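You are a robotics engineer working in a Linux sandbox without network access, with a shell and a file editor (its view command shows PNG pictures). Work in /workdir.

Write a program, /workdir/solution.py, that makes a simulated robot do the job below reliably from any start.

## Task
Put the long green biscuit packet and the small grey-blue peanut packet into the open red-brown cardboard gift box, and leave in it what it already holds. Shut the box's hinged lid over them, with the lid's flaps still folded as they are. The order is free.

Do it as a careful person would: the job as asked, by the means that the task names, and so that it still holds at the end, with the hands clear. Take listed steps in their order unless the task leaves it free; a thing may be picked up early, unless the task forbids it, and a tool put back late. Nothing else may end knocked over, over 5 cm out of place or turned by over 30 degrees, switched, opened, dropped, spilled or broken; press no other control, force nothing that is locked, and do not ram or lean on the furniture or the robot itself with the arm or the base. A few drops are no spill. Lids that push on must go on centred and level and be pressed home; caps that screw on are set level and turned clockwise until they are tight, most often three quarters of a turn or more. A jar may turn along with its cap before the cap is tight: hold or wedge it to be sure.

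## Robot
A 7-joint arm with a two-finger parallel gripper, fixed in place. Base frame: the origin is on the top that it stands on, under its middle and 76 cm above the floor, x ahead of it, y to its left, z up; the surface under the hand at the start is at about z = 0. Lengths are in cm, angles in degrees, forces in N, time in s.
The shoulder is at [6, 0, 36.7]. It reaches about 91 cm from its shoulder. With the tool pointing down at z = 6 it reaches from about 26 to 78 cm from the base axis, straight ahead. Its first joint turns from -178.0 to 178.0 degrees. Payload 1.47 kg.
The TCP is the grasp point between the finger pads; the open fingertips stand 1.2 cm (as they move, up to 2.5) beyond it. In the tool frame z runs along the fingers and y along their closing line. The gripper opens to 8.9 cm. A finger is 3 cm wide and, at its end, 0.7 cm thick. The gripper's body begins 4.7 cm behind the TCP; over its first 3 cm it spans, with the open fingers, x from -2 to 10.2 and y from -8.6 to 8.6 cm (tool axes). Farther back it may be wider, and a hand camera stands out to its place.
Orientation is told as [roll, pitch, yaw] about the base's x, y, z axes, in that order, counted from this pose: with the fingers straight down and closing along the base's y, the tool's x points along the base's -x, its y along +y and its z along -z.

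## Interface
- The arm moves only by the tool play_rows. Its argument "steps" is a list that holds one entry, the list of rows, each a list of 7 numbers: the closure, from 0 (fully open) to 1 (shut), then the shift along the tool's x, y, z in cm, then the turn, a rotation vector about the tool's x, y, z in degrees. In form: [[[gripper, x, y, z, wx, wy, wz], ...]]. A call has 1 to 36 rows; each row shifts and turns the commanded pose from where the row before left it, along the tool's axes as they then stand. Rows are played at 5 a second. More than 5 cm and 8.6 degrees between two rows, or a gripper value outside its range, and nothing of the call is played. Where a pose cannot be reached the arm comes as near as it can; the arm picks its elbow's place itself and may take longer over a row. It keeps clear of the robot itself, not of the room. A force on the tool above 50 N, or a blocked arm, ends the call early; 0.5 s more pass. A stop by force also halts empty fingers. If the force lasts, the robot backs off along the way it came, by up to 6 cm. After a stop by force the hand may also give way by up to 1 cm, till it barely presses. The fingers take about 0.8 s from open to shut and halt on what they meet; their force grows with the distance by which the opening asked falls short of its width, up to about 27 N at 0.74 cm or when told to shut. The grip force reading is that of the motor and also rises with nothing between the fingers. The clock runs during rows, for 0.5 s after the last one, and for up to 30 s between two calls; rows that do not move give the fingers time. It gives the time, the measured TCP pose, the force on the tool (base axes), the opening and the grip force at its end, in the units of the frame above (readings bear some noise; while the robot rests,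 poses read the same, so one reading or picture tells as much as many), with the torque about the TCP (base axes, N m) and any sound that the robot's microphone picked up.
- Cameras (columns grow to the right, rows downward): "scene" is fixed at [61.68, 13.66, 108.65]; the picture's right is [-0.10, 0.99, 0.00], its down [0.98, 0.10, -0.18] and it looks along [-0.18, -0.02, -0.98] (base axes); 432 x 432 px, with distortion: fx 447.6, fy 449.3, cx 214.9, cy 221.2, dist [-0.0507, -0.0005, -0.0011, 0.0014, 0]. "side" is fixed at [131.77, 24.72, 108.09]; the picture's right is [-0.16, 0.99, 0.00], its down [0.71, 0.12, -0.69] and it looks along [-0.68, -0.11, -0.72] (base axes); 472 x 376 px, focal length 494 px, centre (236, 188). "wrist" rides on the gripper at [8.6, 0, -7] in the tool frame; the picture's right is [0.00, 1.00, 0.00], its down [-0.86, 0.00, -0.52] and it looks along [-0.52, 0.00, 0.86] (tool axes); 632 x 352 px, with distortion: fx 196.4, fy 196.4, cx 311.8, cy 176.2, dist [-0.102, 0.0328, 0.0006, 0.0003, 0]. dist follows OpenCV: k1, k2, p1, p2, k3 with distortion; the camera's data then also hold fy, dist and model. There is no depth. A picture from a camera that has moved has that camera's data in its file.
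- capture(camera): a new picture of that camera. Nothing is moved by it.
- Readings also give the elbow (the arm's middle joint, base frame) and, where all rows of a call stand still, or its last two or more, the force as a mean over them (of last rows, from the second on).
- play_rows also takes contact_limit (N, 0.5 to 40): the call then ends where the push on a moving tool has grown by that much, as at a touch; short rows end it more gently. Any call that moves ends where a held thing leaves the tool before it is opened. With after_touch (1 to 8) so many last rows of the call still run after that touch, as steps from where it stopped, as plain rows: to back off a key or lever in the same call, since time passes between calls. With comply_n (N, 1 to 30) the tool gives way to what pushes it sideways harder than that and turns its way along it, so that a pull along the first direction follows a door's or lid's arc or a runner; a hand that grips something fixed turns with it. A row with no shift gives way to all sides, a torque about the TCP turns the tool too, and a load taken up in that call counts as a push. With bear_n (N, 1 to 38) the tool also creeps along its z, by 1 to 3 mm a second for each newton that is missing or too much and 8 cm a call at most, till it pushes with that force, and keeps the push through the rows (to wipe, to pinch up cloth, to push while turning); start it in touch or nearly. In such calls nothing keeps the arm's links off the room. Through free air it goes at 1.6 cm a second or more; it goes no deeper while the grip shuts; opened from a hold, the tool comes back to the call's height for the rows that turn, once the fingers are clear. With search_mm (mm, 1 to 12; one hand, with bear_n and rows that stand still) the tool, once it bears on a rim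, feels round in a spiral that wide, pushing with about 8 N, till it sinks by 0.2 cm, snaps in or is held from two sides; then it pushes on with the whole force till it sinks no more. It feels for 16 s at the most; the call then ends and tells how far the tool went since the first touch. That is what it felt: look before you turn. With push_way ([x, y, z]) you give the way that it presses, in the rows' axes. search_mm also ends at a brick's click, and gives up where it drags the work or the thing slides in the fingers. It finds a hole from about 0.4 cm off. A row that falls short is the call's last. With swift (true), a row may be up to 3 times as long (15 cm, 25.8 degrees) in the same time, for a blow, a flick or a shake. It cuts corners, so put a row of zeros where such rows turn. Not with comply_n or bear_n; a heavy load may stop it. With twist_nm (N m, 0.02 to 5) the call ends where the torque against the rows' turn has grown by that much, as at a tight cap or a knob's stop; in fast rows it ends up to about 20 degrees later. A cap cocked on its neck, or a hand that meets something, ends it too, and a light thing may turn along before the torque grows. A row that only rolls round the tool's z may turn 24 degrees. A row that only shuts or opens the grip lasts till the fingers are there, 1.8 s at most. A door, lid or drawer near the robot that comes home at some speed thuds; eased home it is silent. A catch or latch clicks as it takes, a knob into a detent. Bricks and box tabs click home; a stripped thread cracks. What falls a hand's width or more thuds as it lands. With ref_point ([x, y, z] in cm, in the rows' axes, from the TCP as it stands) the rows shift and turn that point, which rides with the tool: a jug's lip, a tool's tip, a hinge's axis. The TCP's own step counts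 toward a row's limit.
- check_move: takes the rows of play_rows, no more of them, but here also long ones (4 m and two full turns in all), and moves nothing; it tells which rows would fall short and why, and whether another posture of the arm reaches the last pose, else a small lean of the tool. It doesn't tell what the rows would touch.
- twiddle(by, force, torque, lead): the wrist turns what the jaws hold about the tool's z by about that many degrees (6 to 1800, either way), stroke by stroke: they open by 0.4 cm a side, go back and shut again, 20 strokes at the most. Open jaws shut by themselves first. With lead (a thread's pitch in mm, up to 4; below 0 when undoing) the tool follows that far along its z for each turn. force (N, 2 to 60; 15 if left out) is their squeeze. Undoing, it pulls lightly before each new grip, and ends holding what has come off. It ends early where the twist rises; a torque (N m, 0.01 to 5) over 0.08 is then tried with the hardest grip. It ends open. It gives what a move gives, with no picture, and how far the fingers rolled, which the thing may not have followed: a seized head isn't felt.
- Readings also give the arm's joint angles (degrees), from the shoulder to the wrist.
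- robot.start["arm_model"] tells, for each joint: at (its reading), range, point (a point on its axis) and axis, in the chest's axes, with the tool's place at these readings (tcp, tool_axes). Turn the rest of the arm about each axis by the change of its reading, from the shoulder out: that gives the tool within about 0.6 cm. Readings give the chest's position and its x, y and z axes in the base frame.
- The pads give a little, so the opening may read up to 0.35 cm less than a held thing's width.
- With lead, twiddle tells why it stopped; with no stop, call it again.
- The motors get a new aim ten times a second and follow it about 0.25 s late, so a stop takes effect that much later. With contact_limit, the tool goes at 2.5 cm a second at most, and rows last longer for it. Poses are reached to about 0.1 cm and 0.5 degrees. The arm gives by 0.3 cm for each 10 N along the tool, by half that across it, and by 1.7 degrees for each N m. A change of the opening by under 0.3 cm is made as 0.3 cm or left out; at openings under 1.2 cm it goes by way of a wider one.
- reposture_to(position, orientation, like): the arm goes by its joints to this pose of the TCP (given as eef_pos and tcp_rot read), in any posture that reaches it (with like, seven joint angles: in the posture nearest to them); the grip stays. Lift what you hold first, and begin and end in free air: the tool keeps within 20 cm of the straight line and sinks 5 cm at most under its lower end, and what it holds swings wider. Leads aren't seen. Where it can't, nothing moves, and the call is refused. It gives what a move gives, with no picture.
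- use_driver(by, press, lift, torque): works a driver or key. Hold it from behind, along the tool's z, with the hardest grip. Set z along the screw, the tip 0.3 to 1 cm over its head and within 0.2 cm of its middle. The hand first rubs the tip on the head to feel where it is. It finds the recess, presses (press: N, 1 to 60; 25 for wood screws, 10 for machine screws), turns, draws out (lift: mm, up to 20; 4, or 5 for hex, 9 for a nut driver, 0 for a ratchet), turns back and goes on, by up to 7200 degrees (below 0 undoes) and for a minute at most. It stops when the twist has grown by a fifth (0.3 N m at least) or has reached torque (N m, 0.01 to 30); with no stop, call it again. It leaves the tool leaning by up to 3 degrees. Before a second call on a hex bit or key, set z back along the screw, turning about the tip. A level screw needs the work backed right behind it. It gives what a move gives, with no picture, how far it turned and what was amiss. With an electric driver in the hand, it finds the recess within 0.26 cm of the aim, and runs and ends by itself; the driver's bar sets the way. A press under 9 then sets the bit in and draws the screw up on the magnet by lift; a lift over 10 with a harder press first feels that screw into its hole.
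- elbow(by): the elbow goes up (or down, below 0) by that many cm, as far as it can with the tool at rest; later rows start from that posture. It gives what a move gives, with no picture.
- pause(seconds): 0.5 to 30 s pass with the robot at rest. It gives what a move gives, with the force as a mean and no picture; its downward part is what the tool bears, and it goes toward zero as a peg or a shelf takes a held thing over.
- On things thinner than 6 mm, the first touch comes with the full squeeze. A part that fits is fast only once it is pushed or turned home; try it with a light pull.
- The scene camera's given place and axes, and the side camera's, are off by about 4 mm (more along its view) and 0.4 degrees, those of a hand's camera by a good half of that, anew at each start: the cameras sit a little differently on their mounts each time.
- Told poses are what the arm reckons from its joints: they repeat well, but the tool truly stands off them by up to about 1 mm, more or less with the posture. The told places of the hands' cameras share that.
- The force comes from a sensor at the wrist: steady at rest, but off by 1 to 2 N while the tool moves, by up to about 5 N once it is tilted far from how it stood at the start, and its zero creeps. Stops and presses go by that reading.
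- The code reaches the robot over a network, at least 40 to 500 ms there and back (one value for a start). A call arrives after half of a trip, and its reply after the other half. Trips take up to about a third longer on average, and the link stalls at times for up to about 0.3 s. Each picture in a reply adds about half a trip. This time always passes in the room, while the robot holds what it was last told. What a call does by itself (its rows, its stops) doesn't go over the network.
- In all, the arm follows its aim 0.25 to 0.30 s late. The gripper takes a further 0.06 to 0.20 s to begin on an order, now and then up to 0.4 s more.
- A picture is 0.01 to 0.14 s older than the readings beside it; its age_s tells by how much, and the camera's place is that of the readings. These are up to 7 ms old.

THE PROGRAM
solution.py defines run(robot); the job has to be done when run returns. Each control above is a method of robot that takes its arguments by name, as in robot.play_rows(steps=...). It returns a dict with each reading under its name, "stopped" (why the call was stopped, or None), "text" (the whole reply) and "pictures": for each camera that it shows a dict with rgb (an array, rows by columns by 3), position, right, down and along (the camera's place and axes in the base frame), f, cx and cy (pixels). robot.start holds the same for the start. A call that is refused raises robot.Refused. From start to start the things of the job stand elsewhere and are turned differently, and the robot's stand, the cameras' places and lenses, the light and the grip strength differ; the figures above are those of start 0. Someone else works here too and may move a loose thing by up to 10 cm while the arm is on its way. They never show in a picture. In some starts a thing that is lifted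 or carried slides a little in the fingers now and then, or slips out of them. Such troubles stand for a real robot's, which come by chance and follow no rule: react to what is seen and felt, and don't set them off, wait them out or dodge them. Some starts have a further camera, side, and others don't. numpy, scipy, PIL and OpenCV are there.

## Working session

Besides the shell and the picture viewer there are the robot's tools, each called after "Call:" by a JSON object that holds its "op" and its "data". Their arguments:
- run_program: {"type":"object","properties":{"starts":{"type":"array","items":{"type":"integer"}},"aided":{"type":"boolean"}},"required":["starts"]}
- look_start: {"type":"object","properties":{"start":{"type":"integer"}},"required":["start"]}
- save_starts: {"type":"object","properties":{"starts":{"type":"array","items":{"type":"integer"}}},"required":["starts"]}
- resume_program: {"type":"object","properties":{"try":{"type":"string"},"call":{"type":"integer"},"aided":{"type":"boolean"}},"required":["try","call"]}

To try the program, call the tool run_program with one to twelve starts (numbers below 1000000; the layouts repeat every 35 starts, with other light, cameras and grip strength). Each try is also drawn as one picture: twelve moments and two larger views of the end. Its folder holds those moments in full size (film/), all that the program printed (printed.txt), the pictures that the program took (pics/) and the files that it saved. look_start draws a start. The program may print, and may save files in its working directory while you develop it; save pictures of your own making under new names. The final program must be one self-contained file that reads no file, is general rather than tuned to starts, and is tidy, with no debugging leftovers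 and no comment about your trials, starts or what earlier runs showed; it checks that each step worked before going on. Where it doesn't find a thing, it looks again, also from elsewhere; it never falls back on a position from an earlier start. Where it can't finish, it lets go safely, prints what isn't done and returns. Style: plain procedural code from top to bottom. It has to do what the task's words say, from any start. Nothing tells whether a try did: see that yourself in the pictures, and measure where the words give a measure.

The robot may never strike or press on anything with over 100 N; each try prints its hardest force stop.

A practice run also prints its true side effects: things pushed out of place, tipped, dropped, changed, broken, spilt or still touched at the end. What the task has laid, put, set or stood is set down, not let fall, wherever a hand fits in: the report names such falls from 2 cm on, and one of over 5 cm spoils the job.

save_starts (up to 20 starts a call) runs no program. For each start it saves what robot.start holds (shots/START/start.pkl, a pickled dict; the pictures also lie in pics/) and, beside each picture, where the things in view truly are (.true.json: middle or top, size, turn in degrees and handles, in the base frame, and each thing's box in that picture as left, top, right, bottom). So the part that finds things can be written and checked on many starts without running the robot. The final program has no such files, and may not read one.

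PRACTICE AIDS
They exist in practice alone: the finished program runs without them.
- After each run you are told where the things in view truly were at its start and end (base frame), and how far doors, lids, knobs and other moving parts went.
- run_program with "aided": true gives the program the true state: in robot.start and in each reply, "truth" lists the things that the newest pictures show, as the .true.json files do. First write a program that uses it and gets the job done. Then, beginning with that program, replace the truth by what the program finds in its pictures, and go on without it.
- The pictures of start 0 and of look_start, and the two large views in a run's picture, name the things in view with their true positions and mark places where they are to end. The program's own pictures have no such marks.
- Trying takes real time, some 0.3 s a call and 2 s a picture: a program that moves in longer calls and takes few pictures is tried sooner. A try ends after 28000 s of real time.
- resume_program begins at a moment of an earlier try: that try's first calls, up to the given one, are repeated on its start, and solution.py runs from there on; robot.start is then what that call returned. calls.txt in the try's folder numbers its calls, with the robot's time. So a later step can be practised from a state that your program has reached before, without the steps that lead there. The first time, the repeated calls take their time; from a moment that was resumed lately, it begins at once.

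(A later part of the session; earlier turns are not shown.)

View /workdir/pics/m0.png

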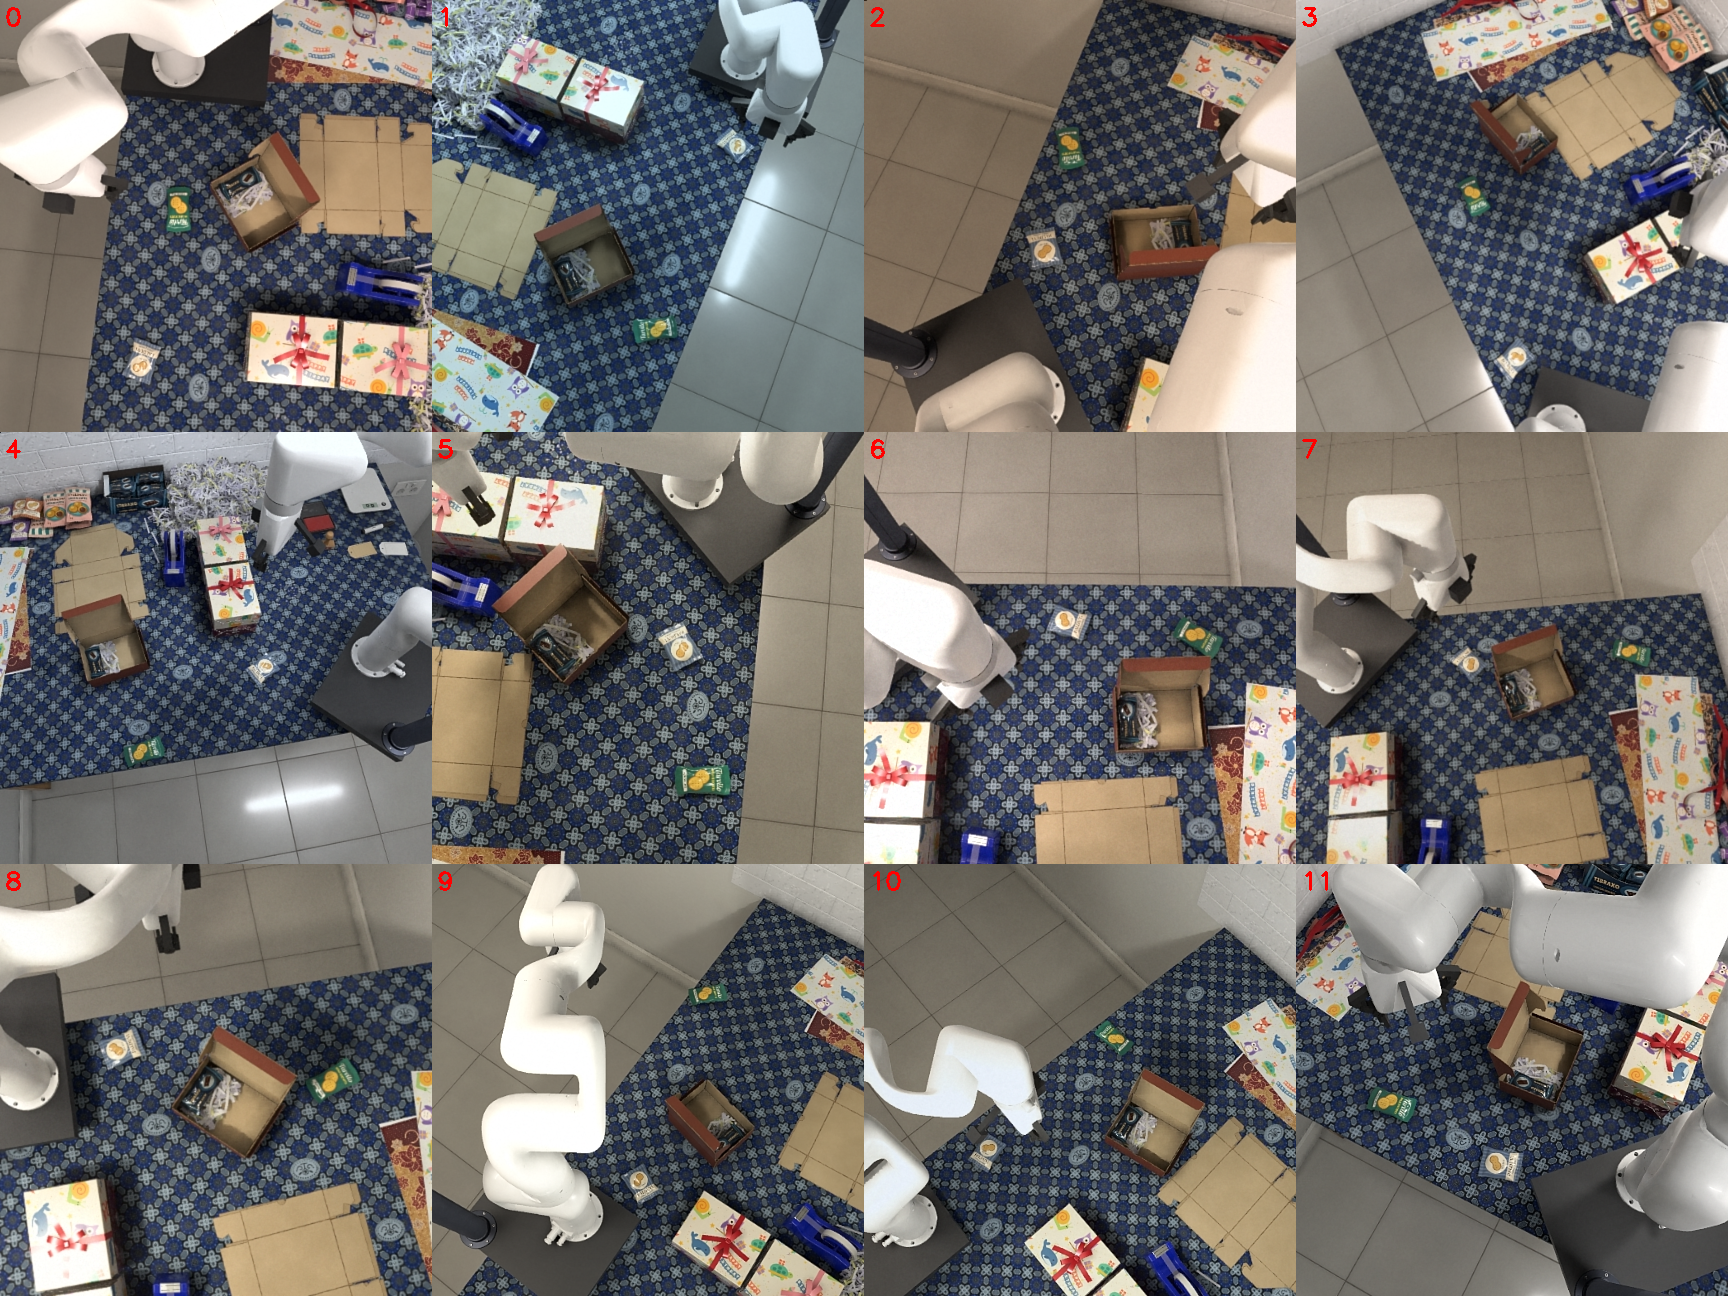

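View /workdir/pics/m1.png

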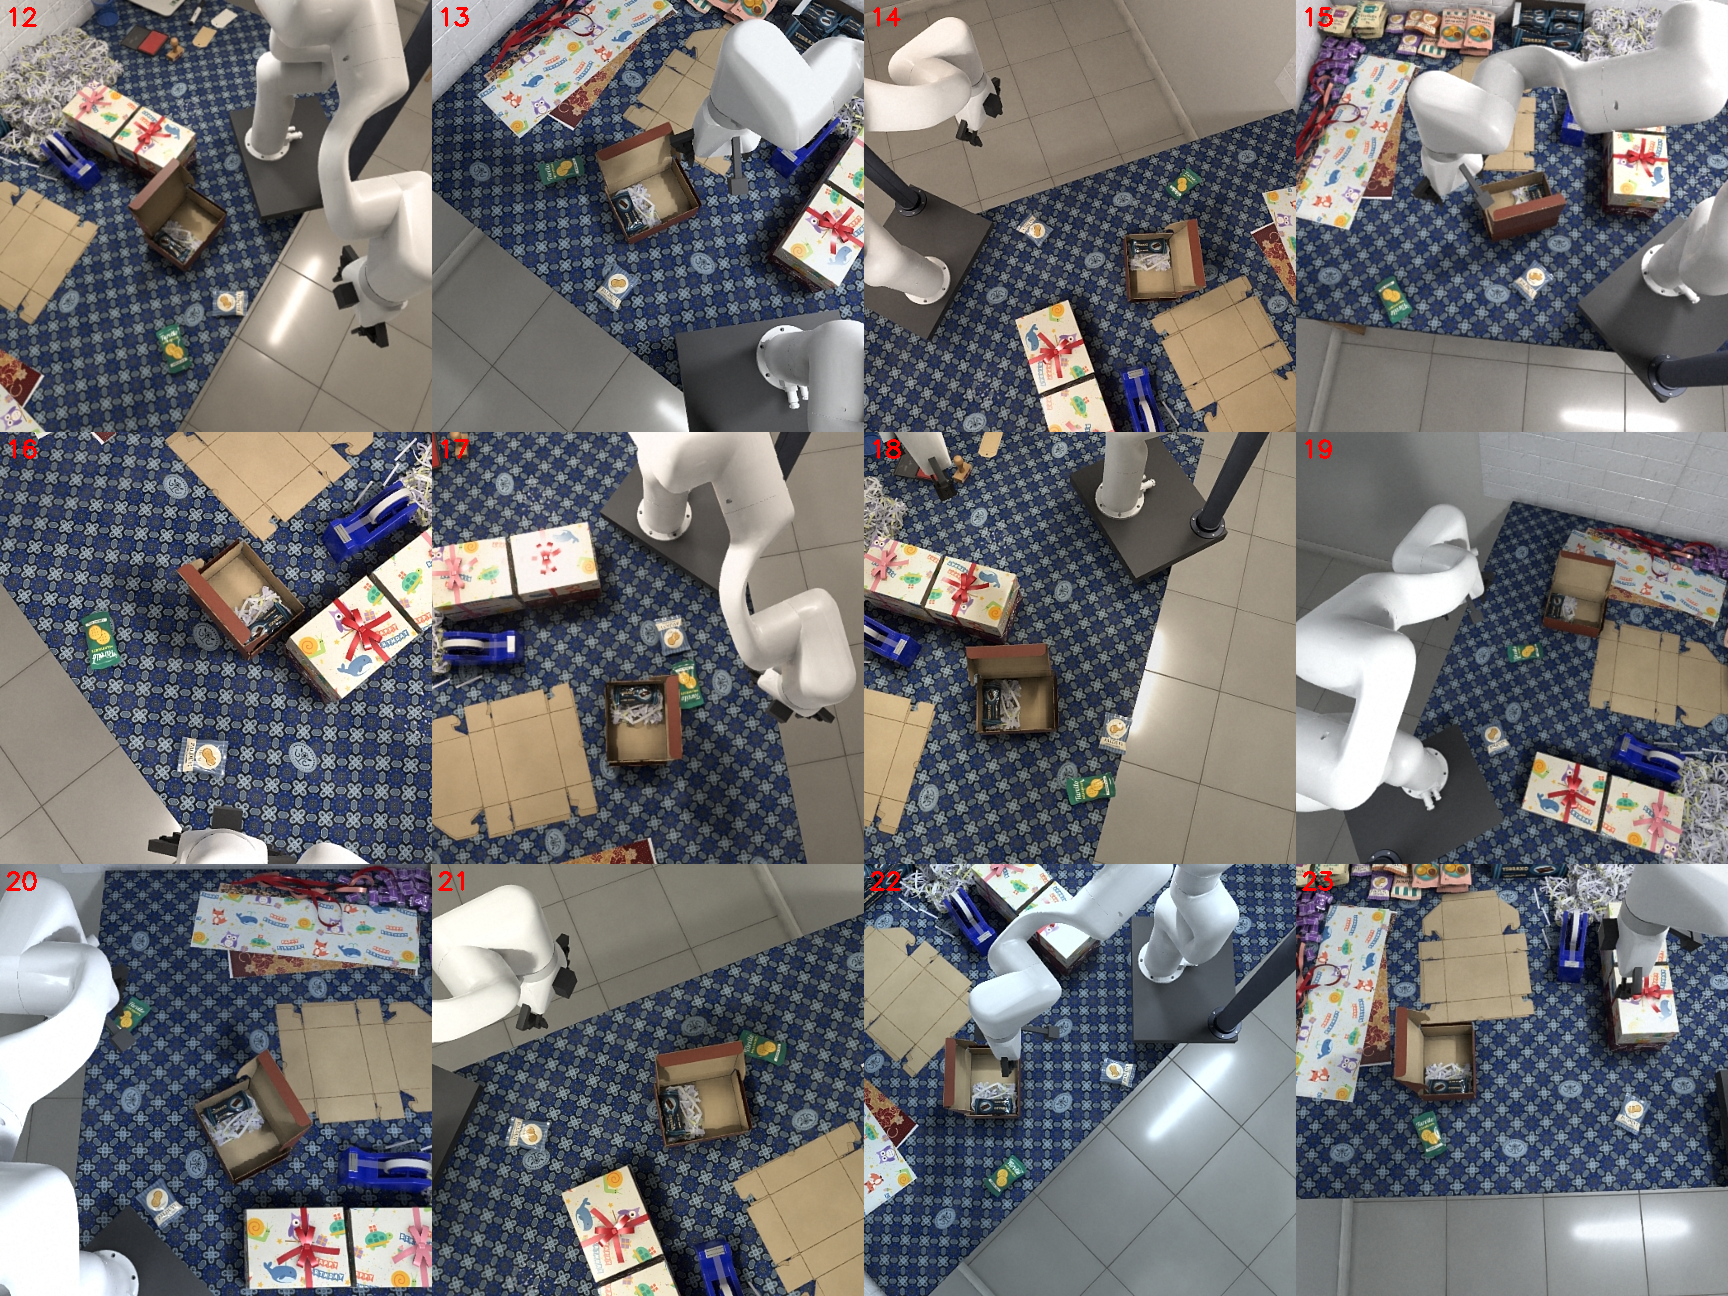

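View /workdir/pics/m2.png

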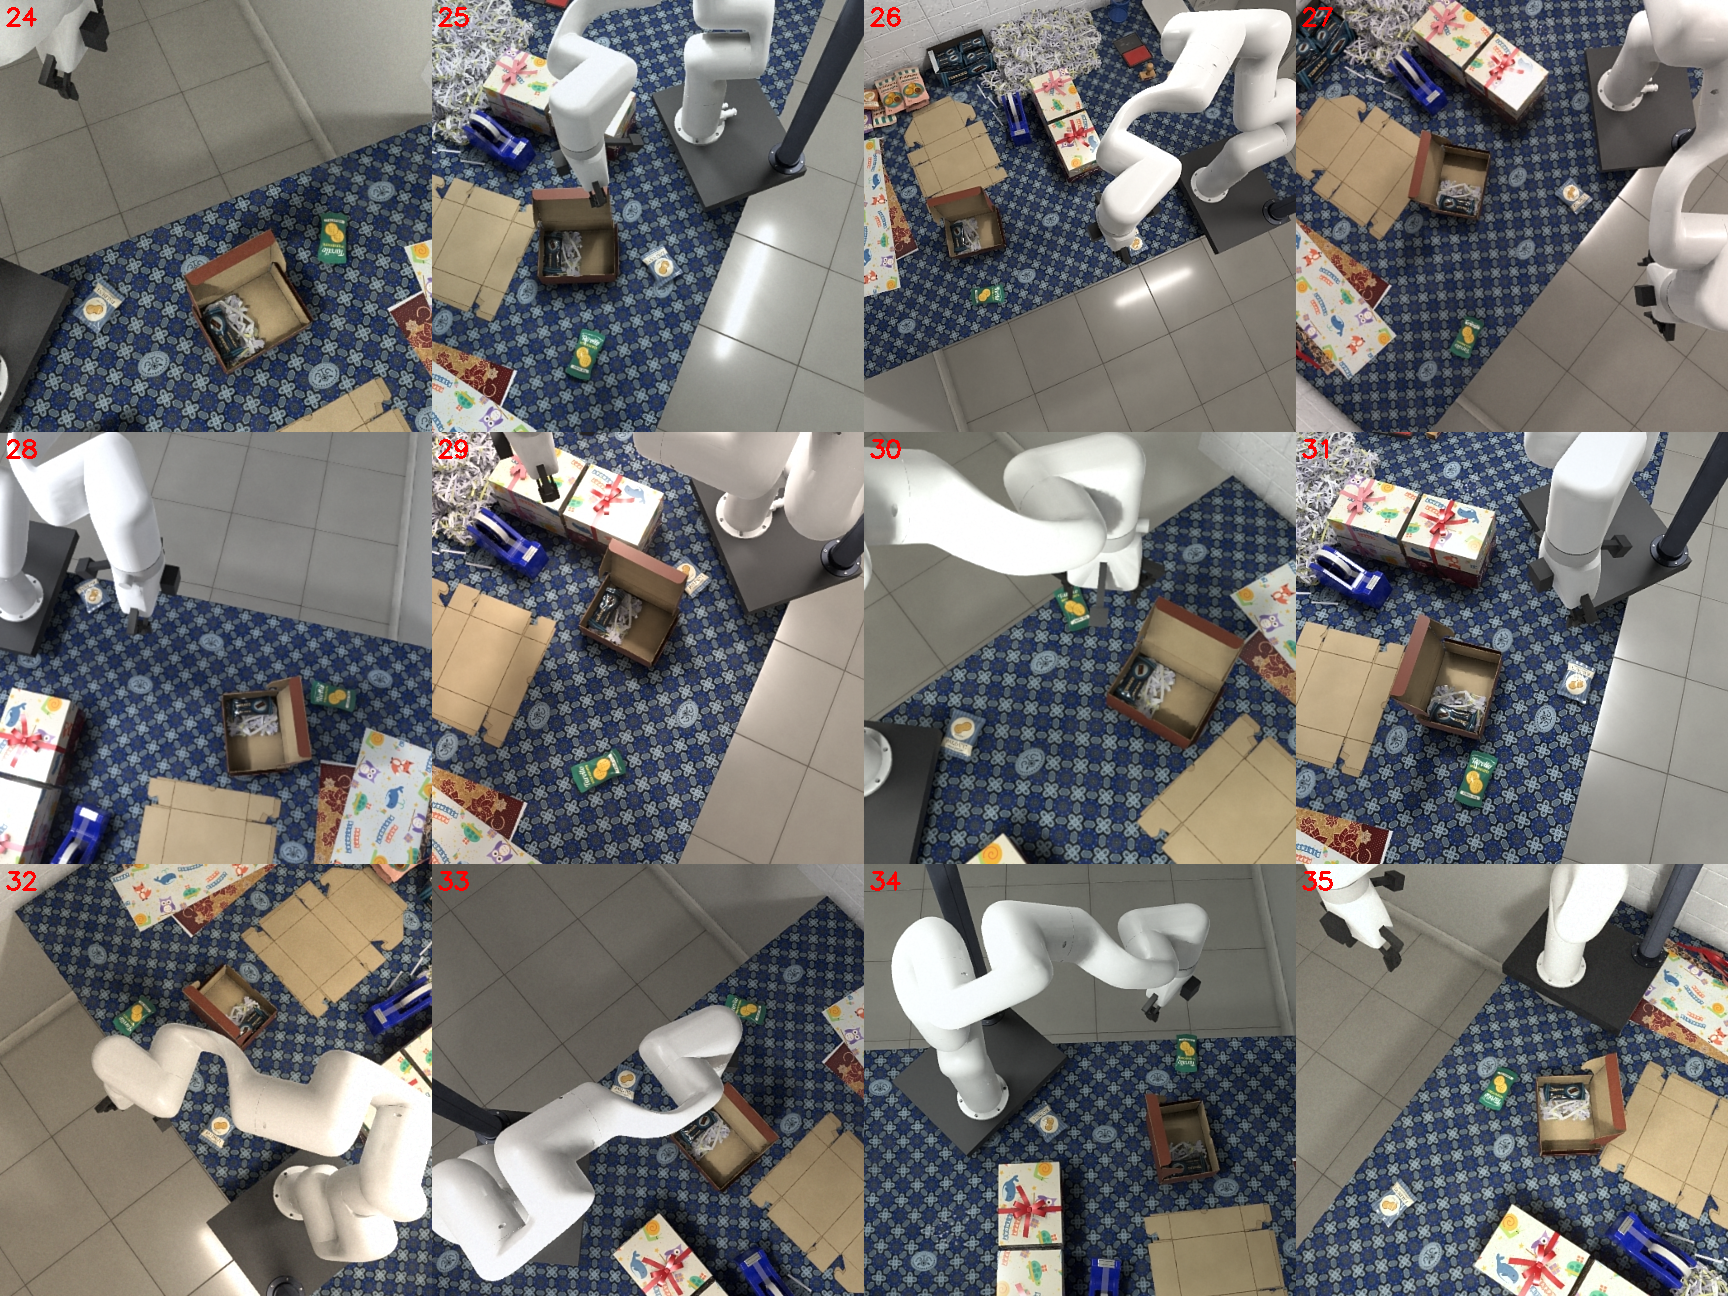

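```bash
cd /workdir && python3 - <<'E'
import json
for s in [5,29]:
    T={}
    for c in ['scene','wrist','side']:
        for t in json.load(open(f'shots/{s}/pics/000_{c}.true.json'))['things']: T[t['name']]=t
    for t in T.values(): print({k:v for k,v in t.items() if k!='box'})
    print()
E
```

```text
{'name': 'biscuit packet', 'centre': [41.3, 48.9, 1.0], 'size': [5.6, 11.2, 2.0], 'yaw': 53.0, 'tilt': 0, 'foot_top_z': [0.0, 2.0]}
{'name': 'gift box', 'centre': [43.4, 8.5, 3.2], 'size': [19.1, 14.0, 6.3], 'yaw': -173.0, 'tilt': 0, 'foot_top_z': [0.0, 6.3]}
{'name': 'peanut packet', 'centre': [27.9, 24.3, 1.0], 'size': [6.6, 9.2, 2.0], 'yaw': -10.0, 'tilt': 0, 'foot_top_z': [0.0, 2.0]}
{'name': 'box lid', 'centre': [44.8, 0.5, 13.0], 'handles': [[44.9, -0.5, 18.8]], 'moves': 'turns', 'axis': [-0.99, -0.13, 0.0], 'pivot': [44.6, 1.8, 6.3], 'now': -10.0, 'shut_open': [90.0, -90.0]}
{'name': 'box tuck flap', 'centre': [44.8, 0.7, 19.7], 'moves': 'turns', 'axis': [-0.99, -0.13, 0.0], 'pivot': [44.9, -0.6, 19.6], 'now': 102.0, 'shut_open': [90.0, 0.0]}
{'name': 'box right lid wing', 'centre': [35.9, 1.5, 13.0], 'moves': 'turns', 'axis': [-0.02, 0.17, -0.98], 'pivot': [35.9, 2.9, -6.5], 'now': 88.0, 'shut_open': [90.0, 0.0]}
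{'name': 'box left lid wing', 'centre': [53.2, 3.7, 13.0], 'moves': 'turns', 'axis': [0.02, -0.17, 0.98], 'pivot': [52.8, 5.1, -6.5], 'now': 88.0, 'shut_open': [90.0, 0.0]}
{'name': 'gift with a red bow', 'centre': [33.0, -10.8, 10.0], 'size': [14.0, 18.1, 7.1], 'yaw': -134.0, 'tilt': 0, 'foot_top_z': [6.4, 13.5]}
{'name': 'piece of tape', 'centre': [55.2, -9.7, 7.6], 'size': [1.4, 5.0, 0.0], 'yaw': -142.0, 'tilt': 0, 'foot_top_z': [7.6, 7.6]}
{'name': 'gift with a pink bow', 'centre': [46.5, -24.6, 10.0], 'size': [14.0, 18.1, 7.1], 'yaw': -136.0, 'tilt': 0, 'foot_top_z': [6.4, 13.5]}
{'name': 'tape roll', 'centre': [60.9, -17.1, 7.8], 'moves': 'turns', 'axis': [-0.79, -0.61, 0.0], 'pivot': [60.9, -17.1, 7.8], 'now': -0.0, 'shut_open': [0.0, 360.0]}
{'name': 'maroon gift', 'centre': [33.2, -10.7, 3.2], 'size': [14.0, 18.1, 6.4], 'yaw': -135.0, 'tilt': 0, 'foot_top_z': [0.0, 6.4]}
{'name': 'tape dispenser', 'centre': [58.6, -14.1, 4.5], 'size': [6.6, 17.6, 9.0], 'yaw': -142.0, 'tilt': 0, 'foot_top_z': [0.0, 9.0]}
{'name': 'gift with a pink knot', 'centre': [46.6, -24.4, 3.2], 'size': [14.0, 18.1, 6.4], 'yaw': -134.0, 'tilt': 0, 'foot_top_z': [0.0, 6.4]}
{'name': 'wafer bar', 'centre': [50.0, 9.4, 2.5], 'size': [4.6, 10.4, 1.5], 'yaw': -173.0, 'tilt': 0, 'foot_top_z': [1.7, 3.2]}
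{'name': 'handful of shredded paper', 'centre': [47.7, 9.1, 0.9], 'size': [9.0, 12.2, 1.6], 'yaw': -173.0, 'tilt': 0, 'foot_top_z': [0.1, 1.7]}

{'name': 'biscuit packet', 'centre': [55.1, 41.7, 1.0], 'size': [5.6, 11.2, 2.0], 'yaw': -86.0, 'tilt': 0, 'foot_top_z': [0.0, 2.0]}
{'name': 'gift box', 'centre': [37.5, 13.2, 3.2], 'size': [19.1, 14.0, 6.3], 'yaw': 133.0, 'tilt': 0, 'foot_top_z': [0.0, 6.3]}
{'name': 'peanut packet', 'centre': [20.9, 6.6, 1.0], 'size': [6.6, 9.2, 2.0], 'yaw': -154.0, 'tilt': 0, 'foot_top_z': [0.0, 2.0]}
{'name': 'box lid', 'centre': [31.8, 7.4, 13.0], 'handles': [[31.0, 6.7, 18.8]], 'moves': 'turns', 'axis': [-0.68, 0.74, 0.0], 'pivot': [32.7, 8.2, 6.3], 'now': -10.0, 'shut_open': [90.0, -90.0]}
{'name': 'box left lid wing', 'centre': [39.2, 2.4, 13.0], 'moves': 'turns', 'axis': [-0.13, -0.12, 0.98], 'pivot': [40.2, 3.5, -6.5], 'now': 88.0, 'shut_open': [90.0, 0.0]}
{'name': 'box tuck flap', 'centre': [31.9, 7.5, 19.7], 'moves': 'turns', 'axis': [-0.68, 0.74, 0.0], 'pivot': [31.0, 6.7, 19.6], 'now': 102.0, 'shut_open': [90.0, 0.0]}
{'name': 'gift with a red bow', 'centre': [33.0, -10.8, 10.0], 'size': [14.0, 18.1, 7.1], 'yaw': -134.0, 'tilt': 0, 'foot_top_z': [6.4, 13.5]}
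{'name': 'piece of tape', 'centre': [55.2, -9.7, 7.6], 'size': [1.4, 5.0, 0.0], 'yaw': -142.0, 'tilt': 0, 'foot_top_z': [7.6, 7.6]}
{'name': 'gift with a pink bow', 'centre': [46.5, -24.6, 10.0], 'size': [14.0, 18.1, 7.1], 'yaw': -136.0, 'tilt': 0, 'foot_top_z': [6.4, 13.5]}
{'name': 'tape roll', 'centre': [60.9, -17.1, 7.8], 'moves': 'turns', 'axis': [-0.79, -0.61, 0.0], 'pivot': [60.9, -17.1, 7.8], 'now': -0.0, 'shut_open': [0.0, 360.0]}
{'name': 'maroon gift', 'centre': [33.2, -10.7, 3.2], 'size': [14.0, 18.1, 6.4], 'yaw': -135.0, 'tilt': 0, 'foot_top_z': [0.0, 6.4]}
{'name': 'tape dispenser', 'centre': [58.6, -14.1, 4.5], 'size': [6.6, 17.6, 9.0], 'yaw': -142.0, 'tilt': 0, 'foot_top_z': [0.0, 9.0]}
{'name': 'gift with a pink knot', 'centre': [46.6, -24.4, 3.2], 'size': [14.0, 18.1, 6.4], 'yaw': -134.0, 'tilt': 0, 'foot_top_z': [0.0, 6.4]}
{'name': 'wafer bar', 'centre': [42.0, 8.2, 2.5], 'size': [4.6, 10.4, 1.5], 'yaw': 133.0, 'tilt': 0, 'foot_top_z': [1.7, 3.2]}
{'name': 'box right lid wing', 'centre': [27.4, 15.2, 13.0], 'moves': 'turns', 'axis': [0.13, 0.12, -0.98], 'pivot': [28.6, 16.1, -6.5], 'now': 88.0, 'shut_open': [90.0, 0.0]}
{'name': 'handful of shredded paper', 'centre': [40.5, 9.9, 0.9], 'size': [9.0, 12.2, 1.6], 'yaw': 133.0, 'tilt': 0, 'foot_top_z': [0.1, 1.7]}
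```

```bash
cd /workdir && mkdir -p dev && cat > dev/base.py <<'E'
import numpy as np, cv2
from scipy.spatial.transform import Rotation as Rot
R0 = np.diag([-1.0, 1.0, -1.0])
def rot_of(rpy): return Rot.from_euler('xyz', rpy, degrees=True).as_matrix() @ R0
def rpy_of(R): return Rot.from_matrix(R @ R0.T).as_euler('xyz', degrees=True)
S = {}
def upd(r):
    S['r'] = r; S['p'] = np.array(r['eef_pos'], float); S['R'] = rot_of(r['tcp_rot']); return r
def rows_to(p0, R0_, p1, R1, g, step=4.0, turn=8.0):
    rv = Rot.from_matrix(R0_.T @ R1).as_rotvec()
    n = int(max(1, np.ceil(np.linalg.norm(p1 - p0) / step), np.ceil(np.degrees(np.linalg.norm(rv)) / turn)))
    rows = []; R = R0_
    for i in range(n):
        rows.append([g] + list(map(float, R.T @ (p1 - p0) / n)) + list(map(float, np.degrees(rv) / n)))
        R = R @ Rot.from_rotvec(rv / n).as_matrix()
    return rows
def go(robot, p, R, g, step=4.0, turn=8.0, **kw):
    rows = rows_to(S['p'], S['R'], np.array(p, float), R, g, step, turn)
    for i in range(0, len(rows), 36):
        r = upd(robot.play_rows(steps=[rows[i:i + 36]], **kw))
        if r['stopped']: break
    print('go', np.round(p, 1), np.round(rpy_of(R), 1), '->', r['eef_pos'], r['tcp_rot'], r['wrist_force'], r['finger_gap'], r['stopped'], r['time_s'], r['joint angles'])
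    return r
def Rz(a): return Rot.from_euler('z', a, degrees=True).as_matrix()
E
cat > dev/e1.py <<'E'
def run(robot):
    upd(robot.start)
    print([a for a in dir(robot) if not a.startswith('_')])
    r = go(robot, [45, 0, 40], R0, 0)
    print(r['text']); print(r.keys(), r['pictures'].keys())
    c = robot.check_move(steps=[[[0, -60, 0, 0, 0, 0, 0]]]); print(c)
    c = robot.check_move(steps=[[[0, -6, 0, 0, 0, 0, 0]]]); print(c)
    # box close-ups; box at 37.4,21.3 yaw 35
    B = np.array([37.4, 21.3, 0]); Rb = Rz(35)
    go(robot, B + Rb @ [0, -12, 30], rot_of([0, 0, 125]), 0)
    go(robot, B + Rb @ [0, -12, 18], rot_of([0, 0, 125]), 0)
    robot.capture(camera='wrist')
    go(robot, B + Rb @ [0, -10, 10], rot_of([0, -30, 125]), 0)
    robot.capture(camera='wrist')
    go(robot, B + Rb @ [0, -14, 30], rot_of([0, 0, 125]), 0)
    go(robot, B + Rb @ [-14, 0, 30], rot_of([0, 0, 35]), 0)
    robot.capture(camera='wrist')
    go(robot, [60, 13, 60], rot_of([0, 0, 0]), 0)
    # gripper broadside to the scene camera
    go(robot, [68, 13, 75], rot_of([0, -90, 0]), 0)
    robot.capture(camera='scene')
    for g in (0.25, 0.5, 1.0):
        go(robot, [68, 13, 75], rot_of([0, -90, 0]), g)
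        r = go(robot, [68, 13, 75], rot_of([0, -90, 0]), g)
        robot.capture(camera='scene')
    go(robot, [68, 13, 75], rot_of([0, -90, 0]) @ Rz(90), 0)
    robot.capture(camera='scene')
    go(robot, [68, 13, 75], rot_of([0, -90, 0]) @ Rz(179), 0)
    robot.capture(camera='scene')
E
cat dev/base.py dev/e1.py > solution.py
```

```text
(no output)
```

Call:
{"op": "run_program", "data": {"starts": [0], "aided": true}}

```text
start 0: the program ran to its end; ended at 33 s after 27 calls; force stops 0; side effects: none; picture: runs/003_start0/film.png
truly, at the start (base frame, cm): biscuit packet middle [39.6, 3.0, 1.0], turned -84.0 degrees; gift box middle [37.4, 21.3, 3.2], turned 35.0 degrees; peanut packet middle [76.1, -1.6, 1.0], turned -102.0 degrees; box lid middle [32.4, 27.7, 13.0], turned to -10.0 degrees (shut 90.0, open -90.0); box tuck flap middle [32.5, 27.6, 19.7], turned to 102.0 degrees (shut 90.0, open 0.0); box left lid wing middle [26.5, 21.0, 13.0], turned to 88.0 degrees (shut 90.0, open 0.0)
truly, at the end (base frame, cm): biscuit packet middle [39.6, 3.0, 1.0], turned -84.0 degrees; gift box middle [37.4, 21.3, 3.2], turned 35.0 degrees; peanut packet middle [76.1, -1.6, 1.0], turned -102.0 degrees; box lid middle [32.4, 27.7, 13.0], turned to -10.0 degrees (shut 90.0, open -90.0)
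truly, parts that move: box lid turns from 90 (shut) to -90 (open) degrees: -10 at the start, -10 to -10 on the way, -10 at the end; box tuck flap turns from 90 (shut) to 0 (open) degrees: 102 at the start, 102 to 102 on the way, 102 at the end; box left lid wing turns from 90 (shut) to 0 (open) degrees: 88 at the start, 88 to 88 on the way, 88 at the end; box right lid wing turns from 90 (shut) to 0 (open) degrees: 88 at the start, 88 to 88 on the way, 88 at the end; upper blank right front tab turns from 90 (shut) to 0 (open) degrees: -0 at the start, -0 to -0 on the way, -0 at the end; upper blank front wall turns from 90 (shut) to 0 (open) degrees: 0 at the start, 0 to 0 on the way, 0 at the end; lower blank right wall turns from 90 (shut) to 0 (open) degrees: 0 at the start, 0 to 0 on the way, 0 at the end; upper blank right wall turns from 90 (shut) to 0 (open) degrees: 0 at the start, 0 to 0 on the way, 0 at the end
.4, -0.7, -0.4] 8.88 None 8.4 [-122.0, -35.4, 127.7, 128.7, 61.8, 66.0, 16.4]
go [45.4  9.8 30. ] [  0.   0. 125.] -> [45.39, 9.75, 30.07] [-0.1, 0.1, 124.4] [0.1, 0.3, 0.5] 8.88 None 10.5 [-59.4, -29.0, 66.2, 131.3, 29.4, 64.4, 45.8]
go [25.9 13.3 30. ] [ 0.  0. 35.] -> [25.92, 13.25, 29.98] [0.1, 0.1, 35.0] [0.1, 0.2, -0.1] 8.88 None 14.6 [-5.0, -56.8, 32.2, 158.3, 27.4, 75.9, 151.7]
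go [60 13 60] [0. 0. 0.] -> [57.5, 13.16, 57.67] [-0.3, 0.2, 2.7] [0.4, 0.0, 0.1] 8.88 None 18.3 [-144.8, -42.4, 95.7, 27.9, 58.6, 128.5, 175.9]
solution.py:44: UserWarning: Gimbal lock detected. Setting third angle to zero since it is not possible to uniquely determine all angles.
  go(robot, [68, 13, 75], rot_of([0, -90, 0]), 0)
go [68 13 75] [  0. -90.   0.] -> [67.87, 13.0, 75.14] [75.8, -89.8, -75.4] [0.1, 0.1, -0.7] 8.88 None 21.4 [-95.2, -61.2, 62.2, 93.9, 105.7, 31.7, 135.9]
solution.py:47: UserWarning: Gimbal lock detected. Setting third angle to zero since it is not possible to uniquely determine all angles.
  go(robot, [68, 13, 75], rot_of([0, -90, 0]), g)
go [68 13 75] [  0. -90.   0.] -> [68.1, 13.04, 74.96] [81.1, -89.8, -81.3] [0.2, 0.4, -0.6] 6.68 None 23.0 [-95.7, -61.6, 62.6, 93.6, 105.3, 31.2, 136.7]
solution.py:48: UserWarning: Gimbal lock detected. Setting third angle to zero since it is not possible to uniquely determine all angles.
  r = go(robot, [68, 13, 75], rot_of([0, -90, 0]), g)
go [68 13 75] [  0. -90.   0.] -> [67.99, 13.02, 75.07] [-94.5, -89.7, 94.3] [0.2, 0.6, -0.3] 6.68 None 23.9 [-95.5, -61.6, 62.4, 93.7, 105.3, 31.2, 136.2]
go [68 13 75] [  0. -90.   0.] -> [67.98, 12.99, 74.94] [86.7, -89.8, -86.3] [-0.3, 0.2, -0.9] 4.48 None 25.5 [-95.3, -61.2, 62.5, 93.9, 106.0, 31.4, 135.6]
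go [68 13 75] [  0. -90.   0.] -> [68.0, 12.95, 75.04] [-100.0, -89.7, 99.8] [0.1, 0.2, -0.4] 4.48 None 26.3 [-95.5, -61.5, 62.5, 93.7, 105.4, 31.1, 136.0]
go [68 13 75] [  0. -90.   0.] -> [67.98, 13.06, 74.95] [88.0, -89.9, -88.1] [-0.2, 0.3, -0.5] 0.0 None 27.9 [-95.3, -61.5, 62.6, 93.8, 105.3, 31.0, 136.4]
go [68 13 75] [  0. -90.   0.] -> [68.0, 12.97, 75.06] [87.4, -90.0, -87.6] [0.0, 0.1, -0.7] 0.0 None 28.9 [-95.4, -61.3, 62.6, 93.7, 105.2, 31.1, 136.4]
go [68 13 75] [ 90.   0. -90.] -> [68.0, 13.08, 74.95] [90.3, -45.0, -90.1] [0.2, 0.2, -0.9] 8.84 None 31.3 [-86.3, -42.2, 75.2, 92.5, 90.7, 12.0, 176.0]
go [68 13 75] [ 90.  89. -90.] -> [67.98, 12.92, 74.94] [90.3, -44.4, -89.9] [0.1, 0.1, -0.3] 8.84 None 32.4 [-85.2, -39.7, 76.4, 92.6, 89.3, 10.0, 175.4]
```

```bash
cd /workdir/runs/003_start0 && ls . pics film && head -c 4500 printed.txt; cat calls.txt | head -40
```

```text
.:
calls.txt
film
film.png
pics
printed.txt
solution.py

film:
00_0s.png
01_5s.png
02_10s.png
03_18s.png
04_21s.png
05_24s.png
06_24s.png
07_26s.png
08_29s.png
09_31s.png
10_33s.png
11_33s.png

pics:
000_scene.json
000_scene.png
000_side.json
000_side.png
000_wrist.json
000_wrist.png
007_wrist.json
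007_wrist.png
009_wrist.json
009_wrist.png
013_wrist.json
013_wrist.png
017_scene.json
017_scene.png
020_scene.json
020_scene.png
023_scene.json
023_scene.png
026_scene.json
026_scene.png
028_scene.json
028_scene.png
030_scene.json
030_scene.png
['Refused', 'start']
go [45  0 40] [0. 0. 0.] -> [44.96, 0.05, 40.03] [-0.2, -0.1, 0.0] [0.1, 0.0, 0.4] 8.88 None 1.3 [-88.0, -54.0, 58.5, 118.9, 43.7, 94.8, 140.5]
time_s: 1.3
eef_pos: [44.96, 0.05, 40.03]
tcp_rot: [-0.2, -0.1, 0.0]
wrist_force: [0.1, 0.0, 0.4]
moment: [0.01, 0.03, 0.01]
finger_gap: 8.88
finger_force: 0.1
joint angles: [-88.0, -54.0, 58.5, 118.9, 43.7, 94.8, 140.5]
elbow: [9.69, 22.21, 56.21]
joints allow a turn about the tool's z of: [50.0, -350.0]
chest position: [-0.01, -0.02, 36.71]
chest axes: [[1.0, 0.0, 0.0], [0.0, 1.0, 0.0], [0.0, 0.0, 1.0]]
dict_keys(['stopped', 'text', 'time_s', 'eef_pos', 'tcp_rot', 'wrist_force', 'moment', 'finger_gap', 'finger_force', 'joint angles', 'elbow', "joints allow a turn about the tool's z of", 'chest position', 'chest axes', 'truth', 'pictures']) dict_keys([])
{'stopped': None, 'text': 'would fall short: row 1 (row 1: the arm is stretched; short by 33.0 cm and 0.0 degrees; no clear posture reaches the last pose from here)', 'would fall short': 'row 1 (row 1: the arm is stretched; short by 33.0 cm and 0.0 degrees; no clear posture reaches the last pose from here)', 'truth': [{'name': 'biscuit packet', 'centre': [39.6, 3.0, 1.0], 'size': [5.6, 11.2, 2.0], 'yaw': -84.0, 'tilt': 0, 'foot_top_z': [0.0, 2.0]}, {'name': 'gift box', 'centre': [37.4, 21.3, 3.2], 'size': [19.1, 14.0, 6.3], 'yaw': 35.0, 'tilt': 0, 'foot_top_z': [0.0, 6.3]}, {'name': 'peanut packet', 'centre': [76.1, -1.6, 1.0], 'size': [6.6, 9.2, 2.0], 'yaw': -102.0, 'tilt': 0, 'foot_top_z': [0.0, 2.0]}, {'name': 'box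 lid', 'centre': [32.4, 27.7, 13.0], 'handles': [[31.8, 28.5, 18.8]], 'moves': 'turns', 'axis': [0.82, 0.58, 0.0], 'pivot': [33.1, 26.7, 6.3], 'now': -10.0, 'shut_open': [90.0, -90.0]}, {'name': 'box tuck flap', 'centre': [32.5, 27.6, 19.7], 'moves': 'turns', 'axis': [0.82, 0.58, 0.0], 'pivot': [31.8, 28.6, 19.6], 'now': 102.0, 'shut_open': [90.0, 0.0]}, {'name': 'box left lid wing', 'centre': [26.5, 21.0, 13.0], 'moves': 'turns', 'axis': [-0.1, 0.14, 0.98], 'pivot': [27.5, 19.9, -6.5], 'now': 88.0, 'shut_open': [90.0, 0.0]}, {'name': 'box right lid wing', 'centre': [40.7, 31.1, 13.0], 'moves': 'turns', 'axis': [0.1, -0.14, -0.98], 'pivot': [41.4, 29.8, -6.5], 'now': 88.0, 'shut_open': [90.0, 0.0]}, {'name': 'wafer bar', 'centre': [32.0, 17.4, 2.5], 'size': [4.6, 10.4, 1.5], 'yaw': 35.0, 'tilt': 0, 'foot_top_z': [1.7, 3.2]}, {'name': 'handful of shredded paper', 'centre': [33.8, 18.8, 0.9], 'size': [9.0, 12.2, 1.6], 'yaw': 35.0, 'tilt': 0, 'foot_top_z': [0.1, 1.7]}], 'pictures': {}}
{'stopped': None, 'text': 'every row is in reach', 'every row is in reach': '', 'truth': [{'name': 'biscuit packet', 'centre': [39.6, 3.0, 1.0], 'size': [5.6, 11.2, 2.0], 'yaw': -84.0, 'tilt': 0, 'foot_top_z': [0.0, 2.0]}, {'name': 'gift box', 'centre': [37.4, 21.3, 3.2], 'size': [19.1, 14.0, 6.3], 'yaw': 35.0, 'tilt': 0, 'foot_top_z': [0.0, 6.3]}, {'name': 'peanut packet', 'centre': [76.1, -1.6, 1.0], 'size': [6.6, 9.2, 2.0], 'yaw': -102.0, 'tilt': 0, 'foot_top_z': [0.0, 2.0]}, {'name': 'box lid', 'centre': [32.4, 27.7, 13.0], 'handles': [[31.8, 28.5, 18.8]], 'moves': 'turns', 'axis': [0.82, 0.58, 0.0], 'pivot': [33.1, 26.7, 6.3], 'now': -10.0, 'shut_open': [90.0, -90.0]}, {'name': 'box tuck flap', 'centre': [32.5, 27.6, 19.7], 'moves': 'turns', 'axis': [0.82, 0.58, 0.0], 'pivot': [31.8, 28.6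, 19.6], 'now': 102.0, 'shut_open': [90.0, 0.0]}, {'name': 'box left lid wing', 'centre': [26.5, 21.0, 13.0], 'moves': 'turns', 'axis': [-0.1, 0.14, 0.98], 'pivot': [27.5, 19.9, -6.5], 'now': 88.0, 'shut_open': [90.0, 0.0]}, {'name': 'box right lid wing', 'centre': [40.7, 31.1, 13.0], 'moves': 'turns', 'axis': [0.1, -0.14, -0.98], 'pivot': [41.4, 29.8, -6.5], 'now': 88.0, 'shut_open': [90.0, 0.0]}, {'name': 'wafer bar', 'centre': [32.0, 17.4, 2.5], 'size': [4.6, 10.4, 1.5], 'yaw': 35.0, 'tilt': 0, 'foot_top_z': [1.7, 3.2]}, {'name': 'handful of shredded paper', 'centre': [33.8, 18.8, 0.9], 'size': [9.0, 12.2, 1.6], 'yaw': 35.0, 'tilt': 0, 'foot_top_z': [0.1, 1.7]}], 'pictures': {}}
go [44.3 11.5 30. ] [  0.   0. 125.] -> [44.32, 11.46, 29.94] [0.2, -0.2, 125.2] [0.1, 0.3, 0.2] 8.88 None 5.4 [-59.8, -34.2, 67.6, 131.6, 34.3, 67.5, 43.6]
go [44.3 11.5 18. ] [  0.   0. 125.] -> [44.31, 11.54, 18.03] [0.1, -0.2, 125.1] [-0.1, 0.3, 0.0] 8.88 None 6.7 [-77.0, -28.5, 94.1, 139.8, 41.3, 46.3, 41.2]
go [43.1 13.1 10. ] [  0. -30. 125.] -> [43.22, 13.15, 9.97] [-0.5, -29.8, 125.3] [0.4, -0.7, -0.4] 8.88 None 8.4 [-122.0, -35.4, 127.7,1 1.3 s play_rows
2 1.4 s check_move
3 1.5 s check_move
4 5.4 s play_rows
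5 6.7 s play_rows
6 6.8 s capture
7 8.4 s play_rows
8 8.5 s capture
9 10.5 s play_rows
10 14.6 s play_rows
11 14.8 s capture
12 18.3 s play_rows
13 21.4 s play_rows
14 21.5 s capture
15 23.0 s play_rows
16 23.9 s play_rows
17 24.0 s capture
18 25.5 s play_rows
19 26.3 s play_rows
20 26.5 s capture
21 27.9 s play_rows
22 28.9 s play_rows
23 29.0 s capture
24 31.3 s play_rows
25 31.5 s capture
26 32.4 s play_rows
27 32.5 s capture
```

```bash
cd /workdir && cat > dev/mont.py <<'E'
import sys,cv2,numpy as np
# mont.py out cols scale files...
out,cols,sc=sys.argv[1],int(sys.argv[2]),float(sys.argv[3])
ims=[]
for f in sys.argv[4:]:
    crop=None
    if '@' in f: f,c=f.split('@'); crop=list(map(int,c.split(',')))
    i=cv2.imread(f)
    if crop: i=i[crop[1]:crop[3],crop[0]:crop[2]]
    i=cv2.resize(i,None,fx=sc,fy=sc,interpolation=cv2.INTER_CUBIC if sc>1 else cv2.INTER_AREA)
    p=f.split('/')
    cv2.putText(i,(p[-3][-12:]+' ' if len(p)>2 else '')+p[-1][:-4],(3,14),0,.45,(0,255,255),1); ims.append(i)
H=max(i.shape[0] for i in ims);W=max(i.shape[1] for i in ims)
ims=[cv2.copyMakeBorder(i,0,H-i.shape[0],0,W-i.shape[1],0) for i in ims]
while len(ims)%cols: ims.append(ims[0]*0)
cv2.imwrite(out,np.vstack([np.hstack(ims[k:k+cols]) for k in range(0,len(ims),cols)]))
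E
P=runs/003_start0/pics; python3 dev/mont.py pics/a.png 1 2 $P/007_wrist.png $P/009_wrist.png $P/013_wrist.png;  python3 dev/mont.py pics/b.png 3 1.3 $P/0[123]*_scene.png
```

```text
(no output)
```

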